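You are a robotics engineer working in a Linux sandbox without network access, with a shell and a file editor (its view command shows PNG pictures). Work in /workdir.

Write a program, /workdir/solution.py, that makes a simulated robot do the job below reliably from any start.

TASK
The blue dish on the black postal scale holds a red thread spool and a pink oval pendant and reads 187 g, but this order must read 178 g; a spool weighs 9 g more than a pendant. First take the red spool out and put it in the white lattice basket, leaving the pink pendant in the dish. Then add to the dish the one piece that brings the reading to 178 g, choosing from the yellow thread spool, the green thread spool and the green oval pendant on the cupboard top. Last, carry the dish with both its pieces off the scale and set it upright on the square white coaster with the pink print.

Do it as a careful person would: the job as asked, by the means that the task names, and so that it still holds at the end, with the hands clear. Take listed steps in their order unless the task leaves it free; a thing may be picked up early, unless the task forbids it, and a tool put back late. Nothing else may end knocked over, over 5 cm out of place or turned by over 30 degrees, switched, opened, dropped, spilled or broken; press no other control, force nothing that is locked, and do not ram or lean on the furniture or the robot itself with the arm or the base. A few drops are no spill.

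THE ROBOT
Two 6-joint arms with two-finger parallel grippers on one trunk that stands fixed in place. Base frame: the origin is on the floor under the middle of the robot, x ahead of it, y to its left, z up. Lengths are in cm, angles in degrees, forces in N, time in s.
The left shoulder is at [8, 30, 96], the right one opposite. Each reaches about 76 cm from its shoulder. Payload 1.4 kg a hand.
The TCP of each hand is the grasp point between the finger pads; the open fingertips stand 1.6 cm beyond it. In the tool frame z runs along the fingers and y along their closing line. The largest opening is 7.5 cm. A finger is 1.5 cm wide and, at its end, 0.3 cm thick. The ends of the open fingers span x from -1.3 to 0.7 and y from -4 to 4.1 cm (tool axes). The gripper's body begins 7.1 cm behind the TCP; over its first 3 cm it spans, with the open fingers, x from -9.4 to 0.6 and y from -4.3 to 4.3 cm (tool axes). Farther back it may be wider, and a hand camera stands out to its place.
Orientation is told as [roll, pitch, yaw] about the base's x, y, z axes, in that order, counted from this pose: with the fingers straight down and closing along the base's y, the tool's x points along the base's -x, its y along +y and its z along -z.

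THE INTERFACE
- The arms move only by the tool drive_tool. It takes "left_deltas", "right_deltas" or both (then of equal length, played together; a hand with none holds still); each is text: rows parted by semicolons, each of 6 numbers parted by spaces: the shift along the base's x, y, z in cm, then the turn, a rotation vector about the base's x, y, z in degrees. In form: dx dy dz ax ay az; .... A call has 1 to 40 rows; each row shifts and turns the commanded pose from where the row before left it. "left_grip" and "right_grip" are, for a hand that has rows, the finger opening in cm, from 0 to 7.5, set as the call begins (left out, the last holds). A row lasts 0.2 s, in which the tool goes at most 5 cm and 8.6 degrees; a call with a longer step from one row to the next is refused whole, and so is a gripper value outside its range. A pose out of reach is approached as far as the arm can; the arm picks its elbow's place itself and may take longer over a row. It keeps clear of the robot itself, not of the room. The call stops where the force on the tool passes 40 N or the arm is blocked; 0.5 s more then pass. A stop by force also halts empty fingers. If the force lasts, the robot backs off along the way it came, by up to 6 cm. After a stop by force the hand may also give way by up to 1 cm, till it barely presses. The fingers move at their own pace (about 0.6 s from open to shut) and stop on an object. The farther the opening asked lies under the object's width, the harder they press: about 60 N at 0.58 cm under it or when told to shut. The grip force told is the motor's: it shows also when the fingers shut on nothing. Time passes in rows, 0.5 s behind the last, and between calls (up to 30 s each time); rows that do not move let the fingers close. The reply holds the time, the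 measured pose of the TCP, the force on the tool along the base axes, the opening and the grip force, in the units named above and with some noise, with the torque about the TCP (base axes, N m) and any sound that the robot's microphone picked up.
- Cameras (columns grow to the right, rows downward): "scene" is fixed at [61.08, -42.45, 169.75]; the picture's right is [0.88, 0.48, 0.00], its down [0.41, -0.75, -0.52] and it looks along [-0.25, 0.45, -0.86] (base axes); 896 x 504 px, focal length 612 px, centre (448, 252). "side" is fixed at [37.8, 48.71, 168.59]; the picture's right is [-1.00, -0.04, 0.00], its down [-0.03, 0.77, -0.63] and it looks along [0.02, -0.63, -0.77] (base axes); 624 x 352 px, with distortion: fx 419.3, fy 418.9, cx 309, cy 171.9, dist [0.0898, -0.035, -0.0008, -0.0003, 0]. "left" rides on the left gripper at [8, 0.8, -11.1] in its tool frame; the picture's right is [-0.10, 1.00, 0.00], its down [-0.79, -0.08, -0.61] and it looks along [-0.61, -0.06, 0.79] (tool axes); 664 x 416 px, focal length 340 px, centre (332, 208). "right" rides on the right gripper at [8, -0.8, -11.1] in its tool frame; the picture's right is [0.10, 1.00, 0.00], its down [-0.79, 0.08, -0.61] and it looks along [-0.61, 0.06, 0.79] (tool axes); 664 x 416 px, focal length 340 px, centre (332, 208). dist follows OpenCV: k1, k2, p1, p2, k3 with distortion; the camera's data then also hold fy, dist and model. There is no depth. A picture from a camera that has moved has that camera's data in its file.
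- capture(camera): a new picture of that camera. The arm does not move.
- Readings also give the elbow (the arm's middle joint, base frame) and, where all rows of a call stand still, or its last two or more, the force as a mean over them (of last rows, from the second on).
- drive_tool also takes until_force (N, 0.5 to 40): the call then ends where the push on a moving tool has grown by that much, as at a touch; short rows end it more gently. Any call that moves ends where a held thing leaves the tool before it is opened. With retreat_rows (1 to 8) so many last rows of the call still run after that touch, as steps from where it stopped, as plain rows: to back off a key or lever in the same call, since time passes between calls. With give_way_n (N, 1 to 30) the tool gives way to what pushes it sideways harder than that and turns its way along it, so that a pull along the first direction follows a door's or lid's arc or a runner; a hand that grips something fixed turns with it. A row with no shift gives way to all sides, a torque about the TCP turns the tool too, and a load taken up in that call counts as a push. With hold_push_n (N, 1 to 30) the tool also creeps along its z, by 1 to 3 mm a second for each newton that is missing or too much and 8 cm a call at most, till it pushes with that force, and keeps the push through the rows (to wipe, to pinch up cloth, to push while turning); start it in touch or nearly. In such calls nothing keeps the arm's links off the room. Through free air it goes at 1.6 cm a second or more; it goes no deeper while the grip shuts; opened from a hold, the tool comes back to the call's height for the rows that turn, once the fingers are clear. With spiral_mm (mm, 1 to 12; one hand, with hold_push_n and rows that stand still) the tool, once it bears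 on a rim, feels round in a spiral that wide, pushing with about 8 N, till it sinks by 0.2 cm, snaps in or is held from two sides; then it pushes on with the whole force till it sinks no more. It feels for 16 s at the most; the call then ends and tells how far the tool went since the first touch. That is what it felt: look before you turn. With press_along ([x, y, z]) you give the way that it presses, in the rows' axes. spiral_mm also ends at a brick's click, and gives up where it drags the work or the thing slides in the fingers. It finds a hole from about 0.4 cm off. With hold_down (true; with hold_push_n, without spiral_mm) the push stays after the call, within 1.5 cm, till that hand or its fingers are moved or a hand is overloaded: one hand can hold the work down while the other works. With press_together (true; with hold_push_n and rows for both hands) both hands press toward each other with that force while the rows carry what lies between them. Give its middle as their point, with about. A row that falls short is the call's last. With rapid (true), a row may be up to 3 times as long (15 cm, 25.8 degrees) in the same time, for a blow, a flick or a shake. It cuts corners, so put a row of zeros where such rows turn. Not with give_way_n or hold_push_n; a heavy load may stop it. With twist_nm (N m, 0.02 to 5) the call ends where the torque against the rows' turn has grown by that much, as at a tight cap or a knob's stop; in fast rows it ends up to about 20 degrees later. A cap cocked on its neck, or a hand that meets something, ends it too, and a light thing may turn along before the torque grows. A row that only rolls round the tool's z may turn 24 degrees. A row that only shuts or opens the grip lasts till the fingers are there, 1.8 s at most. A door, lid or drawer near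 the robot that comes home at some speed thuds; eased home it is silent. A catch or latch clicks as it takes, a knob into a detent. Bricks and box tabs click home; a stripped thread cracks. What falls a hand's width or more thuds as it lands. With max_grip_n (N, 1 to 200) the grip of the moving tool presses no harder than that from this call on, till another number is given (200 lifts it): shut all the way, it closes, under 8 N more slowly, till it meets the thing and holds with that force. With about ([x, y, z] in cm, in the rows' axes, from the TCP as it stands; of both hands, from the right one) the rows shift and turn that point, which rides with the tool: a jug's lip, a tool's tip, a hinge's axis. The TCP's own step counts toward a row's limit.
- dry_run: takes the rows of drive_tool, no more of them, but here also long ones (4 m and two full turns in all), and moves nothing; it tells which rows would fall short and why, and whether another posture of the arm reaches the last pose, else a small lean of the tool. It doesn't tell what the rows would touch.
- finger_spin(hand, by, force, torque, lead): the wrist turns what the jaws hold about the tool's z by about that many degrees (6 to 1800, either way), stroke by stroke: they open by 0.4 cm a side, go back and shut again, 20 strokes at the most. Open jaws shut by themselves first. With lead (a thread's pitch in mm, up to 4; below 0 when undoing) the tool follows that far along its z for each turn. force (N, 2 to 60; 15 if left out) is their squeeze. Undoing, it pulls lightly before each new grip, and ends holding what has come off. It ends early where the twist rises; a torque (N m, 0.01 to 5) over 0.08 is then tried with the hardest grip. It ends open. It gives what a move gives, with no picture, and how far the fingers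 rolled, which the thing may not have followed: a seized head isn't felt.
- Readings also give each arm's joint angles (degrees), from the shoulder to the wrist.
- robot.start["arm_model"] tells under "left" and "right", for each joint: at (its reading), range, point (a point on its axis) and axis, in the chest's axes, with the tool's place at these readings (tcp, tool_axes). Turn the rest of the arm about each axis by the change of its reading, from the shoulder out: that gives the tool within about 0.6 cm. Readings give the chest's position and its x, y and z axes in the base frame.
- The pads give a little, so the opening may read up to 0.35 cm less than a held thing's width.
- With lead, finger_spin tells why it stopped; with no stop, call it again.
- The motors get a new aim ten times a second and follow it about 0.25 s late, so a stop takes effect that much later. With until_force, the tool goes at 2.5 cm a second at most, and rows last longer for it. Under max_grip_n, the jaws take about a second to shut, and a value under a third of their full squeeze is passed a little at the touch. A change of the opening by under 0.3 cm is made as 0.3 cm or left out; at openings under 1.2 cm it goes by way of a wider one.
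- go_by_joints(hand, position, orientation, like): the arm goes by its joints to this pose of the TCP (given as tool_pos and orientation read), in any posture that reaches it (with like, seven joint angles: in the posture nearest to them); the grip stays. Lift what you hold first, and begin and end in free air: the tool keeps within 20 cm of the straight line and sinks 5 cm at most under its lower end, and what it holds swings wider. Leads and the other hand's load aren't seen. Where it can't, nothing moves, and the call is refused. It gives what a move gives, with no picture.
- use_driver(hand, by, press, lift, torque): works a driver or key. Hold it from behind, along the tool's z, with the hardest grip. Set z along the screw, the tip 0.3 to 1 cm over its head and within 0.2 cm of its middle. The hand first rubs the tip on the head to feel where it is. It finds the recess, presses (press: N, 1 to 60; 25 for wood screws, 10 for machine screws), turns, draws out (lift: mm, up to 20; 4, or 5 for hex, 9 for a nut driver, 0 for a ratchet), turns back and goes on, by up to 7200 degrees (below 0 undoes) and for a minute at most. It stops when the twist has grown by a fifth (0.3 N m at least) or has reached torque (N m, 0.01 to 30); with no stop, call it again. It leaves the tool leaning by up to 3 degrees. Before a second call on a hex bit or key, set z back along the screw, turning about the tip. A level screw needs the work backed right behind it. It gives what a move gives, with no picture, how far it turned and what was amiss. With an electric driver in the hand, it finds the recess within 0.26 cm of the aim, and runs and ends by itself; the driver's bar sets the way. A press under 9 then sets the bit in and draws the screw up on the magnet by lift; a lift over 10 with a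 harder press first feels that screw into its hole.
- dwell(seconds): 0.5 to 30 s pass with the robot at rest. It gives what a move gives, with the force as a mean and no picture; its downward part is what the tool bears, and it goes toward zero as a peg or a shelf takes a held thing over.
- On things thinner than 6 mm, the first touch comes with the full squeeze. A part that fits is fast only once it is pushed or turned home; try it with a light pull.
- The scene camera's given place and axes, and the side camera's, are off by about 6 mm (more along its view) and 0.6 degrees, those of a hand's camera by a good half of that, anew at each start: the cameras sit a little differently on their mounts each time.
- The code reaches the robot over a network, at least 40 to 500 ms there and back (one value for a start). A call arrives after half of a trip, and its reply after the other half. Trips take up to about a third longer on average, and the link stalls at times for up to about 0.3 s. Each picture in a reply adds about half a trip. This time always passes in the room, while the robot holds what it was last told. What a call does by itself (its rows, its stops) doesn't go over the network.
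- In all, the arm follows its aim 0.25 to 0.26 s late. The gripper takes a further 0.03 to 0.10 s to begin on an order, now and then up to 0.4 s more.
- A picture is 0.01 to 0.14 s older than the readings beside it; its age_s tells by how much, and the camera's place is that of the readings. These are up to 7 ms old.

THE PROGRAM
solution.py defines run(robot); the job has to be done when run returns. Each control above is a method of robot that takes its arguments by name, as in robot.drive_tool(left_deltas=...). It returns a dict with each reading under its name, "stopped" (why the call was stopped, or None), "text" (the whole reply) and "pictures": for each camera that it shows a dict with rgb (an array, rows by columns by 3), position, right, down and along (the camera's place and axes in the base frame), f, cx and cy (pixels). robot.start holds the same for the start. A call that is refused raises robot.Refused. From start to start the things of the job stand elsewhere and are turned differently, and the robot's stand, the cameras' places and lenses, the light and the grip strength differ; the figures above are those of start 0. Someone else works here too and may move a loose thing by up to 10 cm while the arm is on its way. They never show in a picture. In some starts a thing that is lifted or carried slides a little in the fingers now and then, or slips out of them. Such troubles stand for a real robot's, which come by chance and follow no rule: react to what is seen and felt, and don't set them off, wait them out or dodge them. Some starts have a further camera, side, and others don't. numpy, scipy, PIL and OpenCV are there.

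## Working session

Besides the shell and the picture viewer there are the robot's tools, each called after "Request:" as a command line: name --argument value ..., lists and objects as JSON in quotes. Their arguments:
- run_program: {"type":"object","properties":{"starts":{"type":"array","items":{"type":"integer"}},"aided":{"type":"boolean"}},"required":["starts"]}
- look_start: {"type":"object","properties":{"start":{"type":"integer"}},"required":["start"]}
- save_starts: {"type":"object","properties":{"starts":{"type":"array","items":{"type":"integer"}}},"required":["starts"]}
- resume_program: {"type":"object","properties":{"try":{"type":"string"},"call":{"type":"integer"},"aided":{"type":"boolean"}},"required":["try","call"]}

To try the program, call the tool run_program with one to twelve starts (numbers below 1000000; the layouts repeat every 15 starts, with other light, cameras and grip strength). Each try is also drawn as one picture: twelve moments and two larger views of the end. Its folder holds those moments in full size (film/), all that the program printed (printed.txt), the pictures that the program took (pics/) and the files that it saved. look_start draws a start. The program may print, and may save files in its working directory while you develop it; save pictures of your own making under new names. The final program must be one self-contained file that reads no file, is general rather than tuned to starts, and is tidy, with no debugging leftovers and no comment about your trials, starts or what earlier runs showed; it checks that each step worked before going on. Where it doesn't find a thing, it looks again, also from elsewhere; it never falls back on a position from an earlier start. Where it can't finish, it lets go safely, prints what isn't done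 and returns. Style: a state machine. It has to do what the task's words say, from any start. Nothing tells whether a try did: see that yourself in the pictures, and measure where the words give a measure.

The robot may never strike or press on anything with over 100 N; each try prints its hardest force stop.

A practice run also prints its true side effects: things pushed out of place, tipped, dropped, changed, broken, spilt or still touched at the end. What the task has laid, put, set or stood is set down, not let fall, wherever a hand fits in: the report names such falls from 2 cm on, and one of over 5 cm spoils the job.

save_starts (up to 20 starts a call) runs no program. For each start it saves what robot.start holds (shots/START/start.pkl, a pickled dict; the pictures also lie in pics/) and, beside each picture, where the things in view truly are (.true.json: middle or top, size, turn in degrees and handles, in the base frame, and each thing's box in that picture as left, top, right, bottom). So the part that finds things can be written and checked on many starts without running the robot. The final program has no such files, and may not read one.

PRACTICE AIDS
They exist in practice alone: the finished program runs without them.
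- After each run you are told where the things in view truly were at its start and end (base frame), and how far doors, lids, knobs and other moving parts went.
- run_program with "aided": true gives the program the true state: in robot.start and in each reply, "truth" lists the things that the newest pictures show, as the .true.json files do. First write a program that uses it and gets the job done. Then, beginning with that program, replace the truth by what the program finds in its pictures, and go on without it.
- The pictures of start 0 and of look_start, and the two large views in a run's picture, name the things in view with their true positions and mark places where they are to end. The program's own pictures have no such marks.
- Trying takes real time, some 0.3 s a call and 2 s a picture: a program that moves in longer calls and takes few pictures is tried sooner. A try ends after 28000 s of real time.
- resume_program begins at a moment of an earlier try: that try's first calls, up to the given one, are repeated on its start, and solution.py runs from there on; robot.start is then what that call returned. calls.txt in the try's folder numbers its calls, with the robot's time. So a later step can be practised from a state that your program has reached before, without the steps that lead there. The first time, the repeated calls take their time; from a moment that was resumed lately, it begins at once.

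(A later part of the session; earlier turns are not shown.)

```bash
cd /workdir && sed -n 481,1000p dev/p2.py
```

```text
        for tilt in range(0, 41, 4):
            grasp = pinned([0, 0, 1.25], pose.p, aimed(azimuth + swing, tilt))
            tips = grasp.place(finger_points(FINGER[:1, 0]))[:, 2].min()
            grasps.append((abs(tilt - 8) / 10 + abs(swing) / 30 + max(0, 45 - off_loop) / 3,
                           grasp.shifted((pose.p[2] - tips) * UP)))
    return grasps


def dish_grasps(pose, azimuth):
    depth, grasps = 1.9, []
    radius = DISH_RIM - DISH_WALL / 2 - depth * np.tan(np.radians(DISH_SLOPE))
    for swing in range(-100, 21, 10):
        inward = azimuth + swing - bearing(pose.R[:, 0])
        wall = -radius * level(inward) + (DISH_HEIGHT - depth) * UP
        for tilt in (16, 24, 32, 40):
            grasps.append((abs(swing + 20) / 20 + tilt / 10,
                           pose @ pinned(PAD, wall, aimed(inward + 90, tilt, -DISH_SLOPE))))
    return grasps


@dataclass(frozen=True, eq=False)
class Errand:
    thing: Kind
    goal: Kind
    grasps: Callable        # (thing's pose, the arm's azimuth) -> (cost, tool pose) options
    width: tuple            # least and greatest opening while it is held
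    opening: float          # when the fingers go round it
    release: float          # when they let go
    standoff: float         # height above the grasp from which the hand comes straight down
    spots: np.ndarray       # where it may be set, in the goal's frame
    swings: tuple           # turns about the vertical between grasp and release

    def __str__(self):
        return f"the {self.thing.name} {'on' if self.goal is COASTER else 'in'} the {self.goal.name}"


DISH_SPOTS = np.vstack([ring(radius, 0, 24) for radius in np.arange(0.25, 2.6, 0.25)])
FILLINGS = tuple(Errand(kind, DISH, pendant_grasps, (2.8, 3.9), 5.4, 4.2, 2.5,
                        DISH_SPOTS, range(-120, 121, 10)) for kind in PENDANTS)
ERRANDS = (
    Errand(SPOOL, BASKET, spool_grasps, (2.0, 3.2), 4.2, 3.7, 3.0,
           grid(*(BASKET_HALF - BASKET_WALL - SPOOL_RADIUS - 0.15), 0.1), range(-60, 61, 10)),
    FILLINGS[0],
    Errand(DISH, COASTER, dish_grasps, (0.15, 1.5), 4.0, 3.5, 3.5,
           np.zeros((1, 3)), range(-24, 25, 6)))


def plan_grasp(world, arm, errand):
    """The grasp that keeps the open hand best clear of everything else."""
    pose, others = world.poses[errand.thing], world.besides(errand.thing)
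    hand, options = hand_points(errand.opening), []
    for cost, grasp in errand.grasps(pose, arm.azimuth(pose.p)):
        lifts = np.array([world.lowest(grasp.p[None], hand @ grasp.R.T, others, margin)[0]
                          for margin in (0.1, 0.4, 0.7, 1.0)]) - grasp.p[2]
        if lifts[0] < 0.6:
            options.append((cost + np.clip(lifts - 0.05, 0, 1) @ [8, 3, 2, 1],
                            grasp.shifted(max(0, lifts[0] - 0.2) * UP)))
    if errand.thing is not DISH:
        return arm.cheapest(options, errand.standoff)
    hover = world.poses[errand.goal].p + (errand.standoff + errand.goal.floor) * UP
    return arm.cheapest(options, errand.standoff, lambda grasp: [
        upright(hover, swing) @ grasp.shifted(-pose.p) for swing in errand.swings[1:-1]],
        spares=(3.0, 2.0, 1.0, 0.3))


def plan_release(world, arm, errand, held, attitude, earlier):
    """The tool pose that sets the held thing lowest and freest in its goal.

    held: the thing's pose in the tool frame; attitude: its orientation when it was at rest;
    earlier: the last plan, if any, which isn't given up for a trifle.
    """
    goal = world.poses[errand.goal]
    contents = [kind for kind in world.contents(errand.goal) if kind is not errand.thing]
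    azimuth, spots = arm.azimuth(goal.p), goal.place(errand.spots)
    middle = held.place(errand.thing.middle)
    body, hand = held.place(errand.thing.hull) - middle, hand_points(errand.release) - middle
    hand = hand[hand[:, 2] > -6]
    tippable = errand.thing in PENDANTS or lying(Pose(spots[0], attitude))
    options = []
    for swing in errand.swings:
        for tip in range(0, 41, 5) if tippable else (0,):
            R = turn(tip * level(azimuth - 90)) @ yaw(swing) @ attitude @ held.R.T
            askew = abs((bearing(R[:, 1]) - 90 - azimuth + 180) % 360 - 180)
            if errand.thing is not DISH and (askew > 45 or not arm.reaches(
                    Pose(goal.p - 2 * level(azimuth) + 3 * UP, R))):
                continue
            walls = world.lowest(spots, body @ R.T, [errand.goal], 0.0)
            heights = [np.maximum(walls, world.lowest(spots, body @ R.T, contents, margin))
                       for margin in (-0.1, 0.05, 0.2, 0.35, 0.5)]
            costs = heights[0] + np.mean(heights, axis=0) + 0.02 * np.linalg.norm(errand.spots, axis=1)
            best = np.argsort(costs)[:60]
            fingers = world.lowest(spots[best], hand @ R.T, world.besides(errand.thing), 0.15)
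            rest = np.maximum(heights[0][best], fingers)
            costs = costs[best] + 3 * (rest - heights[0][best]) + tip / 60
            costs += abs(swing) / 30 if errand.thing is DISH else askew / 150
            options += [(costs[k], Pose(np.r_[spots[best[k], :2], rest[k]] - R @ middle, R))
                        for k in np.argsort(costs)[:12]]
    if earlier:
        options = [(cost + gap(pose.p, earlier.p) / 20 + angle_between(pose, earlier) / 100, pose)
                   for cost, pose in options]
    return arm.cheapest(options, errand.standoff)


# ---------------------------------------------------------------------------- the job

class State(Enum):
    SURVEY = auto()         # park the arms and look from the fixed cameras
    CHOOSE = auto()         # take the next errand and the arm for it
    CHECK = auto()          # look at its goal from close by: is the thing there?
    SEARCH = auto()         # find the thing
    APPROACH = auto()       # bring the hand above it
    GRASP = auto()          # take hold of it and lift it
    CARRY = auto()          # bring it above the goal
    RELEASE = auto()        # set it down
    RECOVER = auto()        # after a setback: empty the hand safely
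    FINISH = auto()
    END = auto()


SWEEP = [np.array([x, y, TOP]) for x in (53, 39) for y in (0, 14, -15, 28)]
SETBACKS = 6               # that are borne before giving up


class Job:
    def __init__(self, robot):
        self.robot, self.world = robot, World()
        self.eyes = Eyes(robot, self.world)
        self.arms = [Arm(robot, side) for side in ("right", "left")]
        self.arm, self.todo = self.arms[0], list(ERRANDS)
        self.checked_with = self.grasp = self.release = self.held = self.attitude = None
        self.setbacks = self.rounds = 0
        self.started = self.lifted = self.placed = False

    @property
    def errand(self):
        return self.todo[0]

    def run(self):
        steps = {State.SURVEY: self.survey, State.CHOOSE: self.choose, State.CHECK: self.check,
                 State.SEARCH: self.search, State.APPROACH: self.approach, State.GRASP: self.take,
                 State.CARRY: self.carry, State.RELEASE: self.set_down,
                 State.RECOVER: self.recover, State.FINISH: self.finish}
        state = State.SURVEY
        while state is not State.END:
            try:
                state = steps[state]()
            except (Setback, self.robot.Refused) as setback:
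                print(f"{state.name}: {setback}")
                self.setbacks += 1
                state = State.RECOVER if self.setbacks < SETBACKS + 3 else State.END
        for errand in self.todo:
            print(f"Not done: {errand}.")

    # -- looking

    def use_arm_for(self, *points):
        """Take the arm that has to reach least far, but don't change arms for a trifle."""
        self.arm = min(self.arms, key=lambda arm: max(gap(arm.base, p) for p in points)
                       - 2 * (arm is self.arm))
        for arm in self.arms:
            if arm is not self.arm:
                arm.park()

    def see(self, kind, view=None):
        """Whether the hand's camera finds this thing. What it stands in is noted first."""
        view = view or self.arm.look()
        for bearer in (DISH, BASKET) if kind not in BEARERS else ():
            if self.world.holds(bearer, kind):
                self.eyes.sight(self.arm, view, bearer)
        return self.eyes.sight(self.arm, view, kind)

    def look_at(self, point):
        self.arm.travel(self.arm.viewpoint(point), opening=WIDE)
        return self.arm.look()

    def find(self, kind):
        """Look at each place where the thing may be, then all over the top."""
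        known = [self.world.poses[kind]] if kind in self.world.poses else []
        places = [pose.p + kind.middle for pose in known + self.eyes.hints.get(kind, [])] + SWEEP
        for k, place in enumerate(places):
            if all(gap(place, tried) > 3 for tried in places[:k]):
                if gap(self.arm.base, place) > 60:
                    self.use_arm_for(place)
                try:
                    view = self.look_at(place)
                except Setback:
                    continue
                if self.see(kind, view):
                    return
        raise Setback(f"the {kind.name} wasn't found")

    def again(self, state):
        """Repeat a step because a thing has moved, but not for ever."""
        self.rounds += 1
        if self.rounds > 6:
            raise Setback(f"the hand doesn't come into line for {self.errand}")
        return state

    def holding(self):
        return self.held is not None and self.arm.opening > 0.15

    def see_held(self, view):
        """Note how the thing sits in the fingers, and return the view without it."""
        arm, thing = self.arm, self.errand.thing
        if not self.holding():
            raise Setback(f"the {thing.name} isn't in the fingers")
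        doubts = ((0.2, 4, 0.8), (0.6, 10, 1.5)) if thing is DISH else ((0.03, 0.5, 0.15), (0.5, 8, 0.8))
        for shift, tilt, reach in doubts:
            seen = best_fit(view, thing, [arm.tool @ self.held], [shift] * 3 + [tilt] * 3, reach,
                            least_shown=0.2, pivot=self.held.local(PAD))
            if seen:
                self.held = arm.tool.inverse() @ seen.pose
                break
        self.world.put(thing, arm.tool @ self.held)
        return view.without(view.shape((arm.tool @ self.held).place(thing.hull)))

    def see_goal(self, least_shown):
        """Look at the held thing and past it. Tells whether the goal shows."""
        view, goal = self.see_held(self.arm.look()), self.errand.goal
        if not self.eyes.sight(self.arm, view, goal, least_shown):
            return False
        for kind in self.world.contents(goal):
            if kind is not self.errand.thing:
                self.eyes.sight(self.arm, view, kind, least_shown=0.6)
        return True

    # -- the states

    def survey(self):
        for arm in self.arms:
            if self.started:
                arm.park()
            else:
                arm.leave_start()
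        self.started = True
        self.eyes.survey()
        return State.CHOOSE

    def choose(self):
        if not self.todo:
            return State.FINISH
        world, thing, goal = self.world, self.errand.thing, self.errand.goal
        self.rounds = 0
        for kind in (DISH, goal):
            if kind not in world.poses:
                self.find(kind)
        seen = [world.poses[thing]] if thing in world.poses else self.eyes.hints[thing][:1]
        self.use_arm_for(world.poses[goal].p, *(pose.p for pose in seen))
        return State.CHECK

    def check(self):
        errand, world, arm = self.errand, self.world, self.arm
        shown = DISH if errand.thing is DISH and world.holds(COASTER, DISH, 5.0) else errand.goal
        for _ in range(2):
            place = world.poses[shown].p + shown.middle
            view = self.look_at(place)
            if not self.see(shown, view):
                del world.poses[shown]
                raise Setback(f"the {shown.name} isn't where it was")
            if gap(place, world.poses[shown].p) < 3:
                break
        placed, self.placed = self.placed, False
        if self.lifted and (self.on_coaster(view) if errand.thing is DISH
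                            else self.eyes.in_goal(view, errand)):
            self.todo.pop(0)
            self.lifted = False
            return State.CHOOSE
        if placed:
            raise Setback(f"{errand} doesn't show")
        for kind in {BASKET: TAPES, DISH: (PINK_PENDANT,), COASTER: SPARE_SPOOLS}[errand.goal]:
            world.poses.pop(kind, None)
            self.eyes.sight(arm, view, kind, near=place)
        self.checked_with = arm
        return State.SEARCH

    def on_coaster(self, view):
        """Whether the dish stands on the coaster. Pieces that lie beside it become errands."""
        world = self.world
        self.eyes.sight(self.arm, view, COASTER, least_shown=0.55)
        dish = world.poses[DISH]
        for errand in FILLINGS:
            if (not self.eyes.in_goal(view, errand) and self.eyes.sight(self.arm, view, errand.thing)
                    and not world.holds(DISH, errand.thing) and errand not in self.todo):
                self.todo.append(errand)
        return gap(dish.p, world.poses[COASTER].p) < 1.8 and lean(dish.axis) < 6

    def search(self):
        self.find(self.errand.thing)
        return State.APPROACH

    def approach(self):
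        errand, world = self.errand, self.world
        self.use_arm_for(world.poses[errand.thing].p, world.poses[errand.goal].p)
        if self.arm is not self.checked_with:
            return self.again(State.CHECK)
        arm = self.arm
        planned = plan_grasp(world, arm, errand)
        back = (TRAVEL - planned.p[2]) / planned.axis[2]
        arm.travel(arm.aloft(planned.shifted(back * planned.axis)), opening=errand.opening)
        view = arm.look()
        if not self.see(errand.thing, view):
            raise Setback(f"the {errand.thing.name} isn't where it was")
        self.eyes.sight_neighbours(arm, view, errand.thing)
        self.grasp = plan_grasp(world, arm, errand)
        if gap(self.grasp.p, planned.p) > 3 or angle_between(self.grasp, planned) > 30:
            return self.again(State.APPROACH)
        arm.go(arm.aloft(above(self.grasp, errand.standoff)))
        return State.GRASP

    def take(self):
        arm, errand, world = self.arm, self.errand, self.world
        thing = errand.thing
        for last in (False, True):
            hover = above(self.grasp, errand.standoff)
            if last:
                arm.lower(hover, self.grasp.shifted(-(0.6 if thing in PENDANTS else 0) * UP))
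            else:
                arm.lower(arm.aloft(hover), hover, finest=1.0)
            before = world.poses[thing].place(thing.middle)
            seen = self.see(thing)
            self.grasp = self.grasp.shifted(world.poses[thing].place(thing.middle) - before)
            off = self.grasp.local(arm.tool.p if last else above(arm.tool, -errand.standoff).p)
            if not seen or (abs(off) > ([0.5, 0.6, 0.6] if last else 2.0)).any():
                arm.go(above(arm.tool, errand.standoff + 1), pace=1.5)
                return self.again(State.APPROACH)
        pose = world.poses[thing]
        self.attitude = pose.R if lying(pose) else righting(pose.axis) @ pose.R
        self.held = arm.tool.shifted(-off[1] * self.grasp.R[:, 1]).inverse() @ pose
        arm.grip(0.0)
        if not errand.width[0] <= arm.opening <= errand.width[1]:
            self.let_go(errand.opening)
            return self.again(State.APPROACH)
        self.grasp, self.release, self.lifted = arm.tool, None, True
        arm.go(arm.tool.shifted(errand.standoff * UP), pace=1.0)
        self.see_held(arm.look())
        return State.CARRY

    def entry(self):
        """Poses on the way down: clear of the goal's wall at its rim, then above the spot."""
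        goal, resting = self.world.poses[self.errand.goal], self.release @ self.held
        depth = max(goal.p[2] + self.errand.goal.height - underside(self.errand.thing, resting), 3.0)
        inward = (goal.p - resting.p) * [1, 1, 0]
        inward *= min(1.0, 1.0 / (np.linalg.norm(inward) + 1e-6))
        return self.release.shifted(depth * UP + inward), self.release.shifted((depth - 1.7) * UP)

    def plan_release(self):
        self.release = plan_release(self.world, self.arm, self.errand, self.held, self.attitude,
                                    self.release)

    def carry_to(self, end):
        """Carry the held thing to above this pose, just high enough to clear all on the way."""
        arm, thing = self.arm, self.errand.thing
        begin = arm.tool.turned(righting((arm.tool @ self.held).axis)) if thing is DISH else arm.tool
        shape = np.vstack([self.held.place(thing.hull), hand_points(arm.opening)])
        z = 1.5 + max(self.world.lowest(pose.p[None], shape @ pose.R.T, self.world.besides(thing), 1.5)[0]
                      for pose in (begin.toward(end, share) for share in np.linspace(0, 1, 16)))
        z, pace = max(z, end.p[2]), 1.5 if thing is DISH else 2.5
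        for pose in (begin, end):
            arm.settle(pose.at_height(max(z, pose.p[2])) if thing is DISH else arm.aloft(pose, z), pace)

    def carry(self):
        self.plan_release()
        planned = self.release
        self.carry_to(self.entry()[0])
        if not self.see_goal(least_shown=0.25):
            goal = self.errand.goal
            places = (self.eyes.from_afar(view, goal) for view in self.eyes.fixed_views())
            pose = next((pose for pose in places if pose), None)
            if pose and gap(pose.p, self.world.poses[goal].p) > 3:
                self.world.put(goal, pose)
                return self.again(State.CARRY)
            if goal is not COASTER:
                raise Setback(f"the {goal.name} doesn't show past the hand")
        self.plan_release()
        if gap(self.release.p, planned.p) > 3 or angle_between(self.release, planned) > 30:
            return self.again(State.CARRY)
        return State.RELEASE

    def set_down(self):
        arm, errand, world = self.arm, self.errand, self.world
        rim = self.entry()[0]
        arm.go(rim.at_height(arm.tool.p[2]), pace=1.5)
        arm.lower(rim, rim, finest=1.0)
        before = world.poses[errand.goal].p
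        self.see_goal(least_shown=0.4)
        if gap(world.poses[errand.goal].p, before) > 1.5:
            return self.again(State.CARRY)
        self.plan_release()
        rim, inside = self.entry()
        if angle_between(rim, arm.tool) > 4 or gap(rim.p, arm.tool.p) > 0.7:
            arm.go(rim.at_height(arm.tool.p[2]), pace=1.5)
        arm.lower(rim, inside, finest=0.8)
        arm.lower(inside, self.release)
        self.let_go(errand.release)
        self.placed = True
        return State.CHECK

    def let_go(self, opening):
        arm, errand = self.arm, self.errand
        self.world.put(errand.thing, arm.tool @ self.held)
        arm.grip(opening)
        self.held = None
        arm.go(above(arm.tool, errand.standoff + 1), pace=1.0)
        arm.climb()

    def recover(self):
        """Put a held thing back or, if that has failed too, straight down."""
        arm, world = self.arm, self.world
        if self.held:
            thing, pose = self.errand.thing, arm.tool @ self.held
            fall = (underside(thing, pose) - world.ground(thing, pose.p)) * UP
            if self.holding():
                origin, self.grasp = self.grasp, None
                if origin:
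                    self.carry_to(origin)
                spot = origin or arm.tool.shifted(-fall)
                arm.lower(spot, spot)
                self.let_go(self.errand.release)
            else:
                world.put(thing, pose.shifted(-fall).turned(righting(pose.axis)))
        self.held, self.placed = None, False
        return State.SURVEY if self.setbacks < SETBACKS else State.FINISH

    def finish(self):
        for arm in self.arms:
            arm.park()
        return State.END


def run(robot):
    Job(robot).run()
```

```bash
cd /workdir && cat dev/hook.py && cat dev/lg.sh dev/sum.sh && cat dev/rep.py && cat dev/ed.py && ls runs | tail -30
```

```text
# ============================ DEV HOOK (not part of the final program)
import pickle, time
np.set_printoptions(precision=2, suppress=True, linewidth=200)
_L = open("log.txt", "w"); _S = dict(n=0, truth={}, im=None, state="")
_D = []
def _log(*a): print(*a, file=_L, flush=True)
_NAMES = {"dish": "blue bead dish", "scale": "postal scale", "basket": "white basket", "coaster": "pink inked coaster", "red spool": "thread spool",
          "green pendant": "green resin pendant", "pink pendant": "pink resin pendant", "purple tape": "purple paper tape", "pink tape": "pink paper tape"}
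class _Robot:
    def __init__(s, r): s.r = r; s.start = r.start; s.Refused = r.Refused; s.calls = 0
    def capture(s, camera):
        d = s.r.capture(camera=camera); s.calls += 1; _S["n"] += 1; _S["truth"] = d.get("truth") or []
        _S["name"] = "v%03d_%s" % (_S["n"], camera); _S["im"] = d["pictures"][camera]["rgb"].copy(); _S["cap"] = d
        _log("#%d capture" % s.calls, _S["name"]); return d
    def drive_tool(s, **k):
        d = s.r.drive_tool(**k); s.calls += 1; side = "left" if "left_deltas" in k else "right"
        rows = np.array([r.split() for r in k[side + "_deltas"].split(";")], float)
        _S["last"] = d
        _log("#%d t%.1f" % (s.calls, d["clock"]), side[0], len(rows), "d", rows.sum(0)[:3], "%.0fdeg" % np.linalg.norm(rows.sum(0)[3:]), "->", np.array(d[side + "_tool_pos"]), "F", d[side + "_force"], "w", d[side + "_grip_width"], d[side + "_grasp_force"],
             {a: b for a, b in k.items() if "deltas" not in a} or "", d["stopped"] or "", [l for l in d["text"].split("\n") if "reach" in l or "sound" in l or "heard" in l] or "")
        return d
def _draw(view, kind, pose, col):
    for c in kind.outline(pose.local(view.camera.p)):
        uv = view.project(pose.place(c.points))
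        for u in uv[view.shows(uv)]: cv2.circle(_S["im"], tuple((u * 16).astype(int).tolist()), 11, col, -1, cv2.LINE_AA, 4)
_best_fit = best_fit
def best_fit(view, kind, seeds, doubt, reach, least_shown=0.3, pivot=np.zeros(3)):
    r = _best_fit(view, kind, seeds, doubt, reach, least_shown, pivot)
    if r:
        _draw(view, kind, r.pose, (255, 255, 0)); m = r.pose.place(kind.middle)
        T = [t for t in _S["truth"] if t["name"] == _NAMES.get(kind.name)]
        t = min(T, key=lambda t: gap(np.array(t["centre"]), m)) if T else None
        _log("   fit", kind.name, r.pose.p, "lean %.1f share %.2f shown %.2f" % (lean(r.pose.axis), r.share, r.shown), *(("err", m - t["centre"], "true tilt", t["tilt"]) if t else ()))
    else:
        fs = [f for f in (fit(view, kind.outline, p, doubt, reach, pivot) for p in seeds) if f]; f = max(fs, key=lambda f: f.merit, default=None)
        if f: _draw(view, kind, f.pose, (255, 0, 0))
        _log("   NOFIT", kind.name, len(seeds), *((f.pose.p, "share %.2f shown %.2f" % (f.share, f.shown)) if f else ()))
    im = _S["im"].copy(); cv2.putText(im, _S["name"] + " " + _S["state"], (4, 14), 0, 0.5, (0, 255, 255), 1)
    cv2.imwrite(_S["name"] + ".jpg", im[:, :, ::-1]); return r
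_look = Arm.look
def _look2(self):
    v = _look(self); j = _S["job"]
    pickle.dump(dict(cap=_S["cap"], tool=(self.tool.p, self.tool.R), mount=(self.mount.p, self.mount.R), opening=self.opening, state=_S["state"], trued=self.trued,
                     held=j.held and (j.held.p, j.held.R), world={k.name: (p.p, p.R) for k, p in j.world.poses.items()}), open(_S["name"] + ".pkl", "wb"))
    return v
Arm.look = _look2
_true_h = Arm.true_height
def _true_h2(self, seen, sunk):
    r = _true_h(self, seen, sunk); _log("   twist", turn_vector(self.twist), "rise %.2f" % self.rise); return r
Arm.true_height = _true_h2
def _wrap(name):
    f = getattr(Job, name)
    def g(self):
        _S["state"] = name; _S["job"] = self; _log("==", name, self.todo[0] if self.todo else "", "cpu %.1f" % time.process_time())
        try: return f(self)
        except Exception as e: _log("!!", repr(e)); raise
    setattr(Job, name, g)
for _n in "survey choose search approach take carry set_down check recover finish".split(): _wrap(_n)
def _say(f, tag):
    def g(world, arm, *a):
        p = f(world, arm, *a); _log("   plan", tag, p.p, "heading %.0f az %.0f lean %.0f" % (bearing(p.R[:, 1]) - 90, arm.azimuth(p.p), lean(-p.axis)),
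                                    *(("held", a[1].p, turn_vector(a[1].R @ aimed(0)), "foot", (p @ a[1]).p - world.poses[a[0].goal].p) if len(a) > 1 else ())); return p
    return g
plan_grasp, plan_release = _say(plan_grasp, "grasp"), _say(plan_release, "release")
_lower = Arm.lower
def _lower2(self, start, goal, finest=0.4):
    _lower(self, start, goal, finest); _log("   lowered, off", self.tool.p - goal.p, "%.1fdeg" % angle_between(self.tool, goal))
Arm.lower = _lower2
_FAULTS = ()
def _faults(robot):
    rng = np.random.default_rng(int(abs(sum(robot.start["pictures"]["scene"]["position"])) * 1000)); left = set(_FAULTS); carry_to = Job.carry_to
    def dropping(self, end):
        thing, arm = self.errand.thing, self.arm
        if thing.name in left:
            left.discard(thing.name); share = rng.uniform(0, 0.8); z = max(arm.tool.p[2], end.p[2] + (0 if thing is DISH else 1.5))
            arm.settle(arm.aloft(arm.tool, z)); mid = arm.aloft(arm.tool.toward(end, share).at_height(z), z)
            if thing is not DISH: mid = mid.turned(turn(rng.uniform(0, 30) * level(arm.azimuth(mid.p) - 90)))
            arm.settle(mid); arm.grip(arm.opening + 1.2); arm._drive(np.zeros((4, 6))); arm.grip(0.0); _log("!! DROPPED", thing.name, "%.2f" % share, arm.tool.p)
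            raise Setback("dropped")
        return carry_to(self, end)
    Job.carry_to = dropping
def run(robot):
    _faults(robot)
    Job(_Robot(robot)).run()
#!/bin/sh
# lg.sh RUN : the log without drive lines (except stops)
grep -v '^#[0-9]* t' /workdir/runs/$1/log.txt | grep -v '^#[0-9]* capture' | grep -v '   twist' | cut -c1-170
grep 'stopped' /workdir/runs/$1/log.txt | cut -c1-260
#!/bin/sh
# sum.sh RUNPREFIX : one line per try: states passed, held poses, troubles
for r in /workdir/runs/$1*; do echo "$(basename $r): $(grep '^== ' $r/log.txt | cut -d' ' -f2 | cut -c1-3 | tr '\n' ' ')"; grep '^!!' $r/log.txt | cut -c1-200
echo "   $(grep 'plan release' $r/log.txt | sed 's/.*held \(\[[^]]*\]\).*/\1/' | tr -s ' ' | tr '\n' ' ' | cut -c1-230)"; done
import sys,pickle,glob;sys.path.insert(0,'/workdir/dev')
import sol
from sol import *
from calib import tile
np.set_printoptions(precision=2,suppress=True,linewidth=220)
def load(f):
    d=pickle.load(open(f,'rb'));pic=list(d['cap']['pictures'].values())[0];tool=Pose(*d['tool'])
    d['pic']=pic;d['tool']=tool;d['mount']=Pose(*d['mount']);d['view']=View(pic,tool@d['mount']).without_hand(tool,d['opening'])
    d['truth']=d['cap'].get('truth');return d
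def true(d,name,near=None):
    T=[t for t in d['truth'] if name in t['name']]
    return min(T,key=lambda t:gap(np.array(t['centre']),near)) if near is not None else T[0]
def draw(im,v,cs,pose,col=(255,255,0),s=1):
    for c in cs:
        for u in v.project(pose.place(c.points)):
            if abs(u).max()<3000: cv2.circle(im,tuple((((u+.5)*s-.5)*16).astype(int).tolist()),14,col,-1,cv2.LINE_AA,4)
class Ed:
    def __init__(s,f): s.f='/workdir/dev/'+f;s.s=open(s.f).read()
    def rep(s,a,b):
        assert s.s.count(a)==1,(a,s.s.count(a));s.s=s.s.replace(a,b)
    def between(s,a,b,new):
        assert s.s.count(a)==1,(a,s.s.count(a));i=s.s.index(a);j=s.s.index(b,i+1);s.s=s.s[:i]+new+s.s[j:]
    def save(s): open(s.f,'w').write(s.s)
004_start0
005_start0
006_start0
006_start1
006_start2
006_start3
007_start1
007_start4
007_start5
007_start6
007_start7
007_start9
008_start10
008_start11
008_start12
008_start13
008_start14
008_start20
009_start10
009_start21
009_start22
010_start24
010_start25
010_start26
010_start27
010_start28
010_start29
010_start30
010_start31
010_start32
```

```bash
cd /workdir; cat dev/mont.py; ls runs/009_start21 | head -30; ls runs/009_start21/* | head -100
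```

```text
import sys,pickle,glob
from PIL import Image,ImageDraw
def load(f):
    if f.endswith('.pkl'):
        d=pickle.load(open(f,'rb'));return Image.fromarray(list(d['pictures'].values())[0]['rgb'])
    return Image.open(f).convert('RGB')
out=sys.argv[1];cols=int(sys.argv[2]);fs=sys.argv[3:]
w,h=664,416
if cols>3: w,h=498,312
W=Image.new('RGB',(w*cols,h*((len(fs)+cols-1)//cols)))
for i,f in enumerate(fs):
    im=load(f);im.thumbnail((w,h),Image.LANCZOS);ImageDraw.Draw(im).text((3,3),f[-34:],fill=(255,255,0));W.paste(im,(i%cols*w,i//cols*h))
W.save(out)
calls.txt
film
film.png
log.txt
pics
printed.txt
solution.py
v001_scene.jpg
v003_right.jpg
v003_right.pkl
v004_right.jpg
v004_right.pkl
v005_right.jpg
v005_right.pkl
v006_right.jpg
v006_right.pkl
v007_right.jpg
v007_right.pkl
v008_right.jpg
v008_right.pkl
v009_right.jpg
v009_right.pkl
v010_scene.jpg
v012_right.jpg
v012_right.pkl
v013_right.jpg
v013_right.pkl
v014_right.jpg
v014_right.pkl
v015_left.jpg
runs/009_start21/calls.txt
runs/009_start21/film.png
runs/009_start21/log.txt
runs/009_start21/printed.txt
runs/009_start21/solution.py
runs/009_start21/v001_scene.jpg
runs/009_start21/v003_right.jpg
runs/009_start21/v003_right.pkl
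runs/009_start21/v004_right.jpg
runs/009_start21/v004_right.pkl
runs/009_start21/v005_right.jpg
runs/009_start21/v005_right.pkl
runs/009_start21/v006_right.jpg
runs/009_start21/v006_right.pkl
runs/009_start21/v007_right.jpg
runs/009_start21/v007_right.pkl
runs/009_start21/v008_right.jpg
runs/009_start21/v008_right.pkl
runs/009_start21/v009_right.jpg
runs/009_start21/v009_right.pkl
runs/009_start21/v010_scene.jpg
runs/009_start21/v012_right.jpg
runs/009_start21/v012_right.pkl
runs/009_start21/v013_right.jpg
runs/009_start21/v013_right.pkl
runs/009_start21/v014_right.jpg
runs/009_start21/v014_right.pkl
runs/009_start21/v015_left.jpg
runs/009_start21/v015_left.pkl
runs/009_start21/v016_right.jpg
runs/009_start21/v016_right.pkl
runs/009_start21/v017_scene.jpg
runs/009_start21/v019_right.jpg
runs/009_start21/v019_right.pkl
runs/009_start21/v020_right.jpg
runs/009_start21/v020_right.pkl
runs/009_start21/v021_left.jpg
runs/009_start21/v021_left.pkl
runs/009_start21/v022_right.jpg
runs/009_start21/v022_right.pkl
runs/009_start21/v023_scene.jpg
runs/009_start21/v025_right.jpg
runs/009_start21/v025_right.pkl
runs/009_start21/v026_right.jpg
runs/009_start21/v026_right.pkl
runs/009_start21/v027_left.jpg
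runs/009_start21/v027_left.pkl
runs/009_start21/v028_right.jpg
runs/009_start21/v028_right.pkl
runs/009_start21/v029_right.jpg
runs/009_start21/v029_right.pkl
runs/009_start21/v030_right.jpg
runs/009_start21/v030_right.pkl
runs/009_start21/v031_right.jpg
runs/009_start21/v031_right.pkl
runs/009_start21/v032_right.jpg
runs/009_start21/v032_right.pkl
runs/009_start21/v033_right.jpg
runs/009_start21/v033_right.pkl
runs/009_start21/v034_right.jpg
runs/009_start21/v034_right.pkl
runs/009_start21/v035_scene.jpg
runs/009_start21/v037_right.jpg
runs/009_start21/v037_right.pkl
runs/009_start21/v038_right.jpg
runs/009_start21/v038_right.pkl
runs/009_start21/v039_right.jpg
runs/009_start21/v039_right.pkl
runs/009_start21/v040_scene.jpg
runs/009_start21/v042_right.jpg
runs/009_start21/v042_right.pkl
runs/009_start21/v043_right.jpg
runs/009_start21/v043_right.pkl
runs/009_start21/v044_right.jpg
runs/009_start21/v044_right.pkl
runs/009_start21/v045_right.jpg
runs/009_start21/v045_right.pkl
runs/009_start21/v046_right.jpg
runs/009_start21/v046_right.pkl

runs/009_start21/film:
00_0s.png
01_14s.png
02_32s.png
03_51s.png
04_71s.png
05_90s.png
06_103s.png
07_127s.png
08_143s.png
09_180s.png
10_210s.png
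11_235s.png

runs/009_start21/pics:
000_left.json
000_left.png
000_right.json
000_right.png
000_scene.json
```

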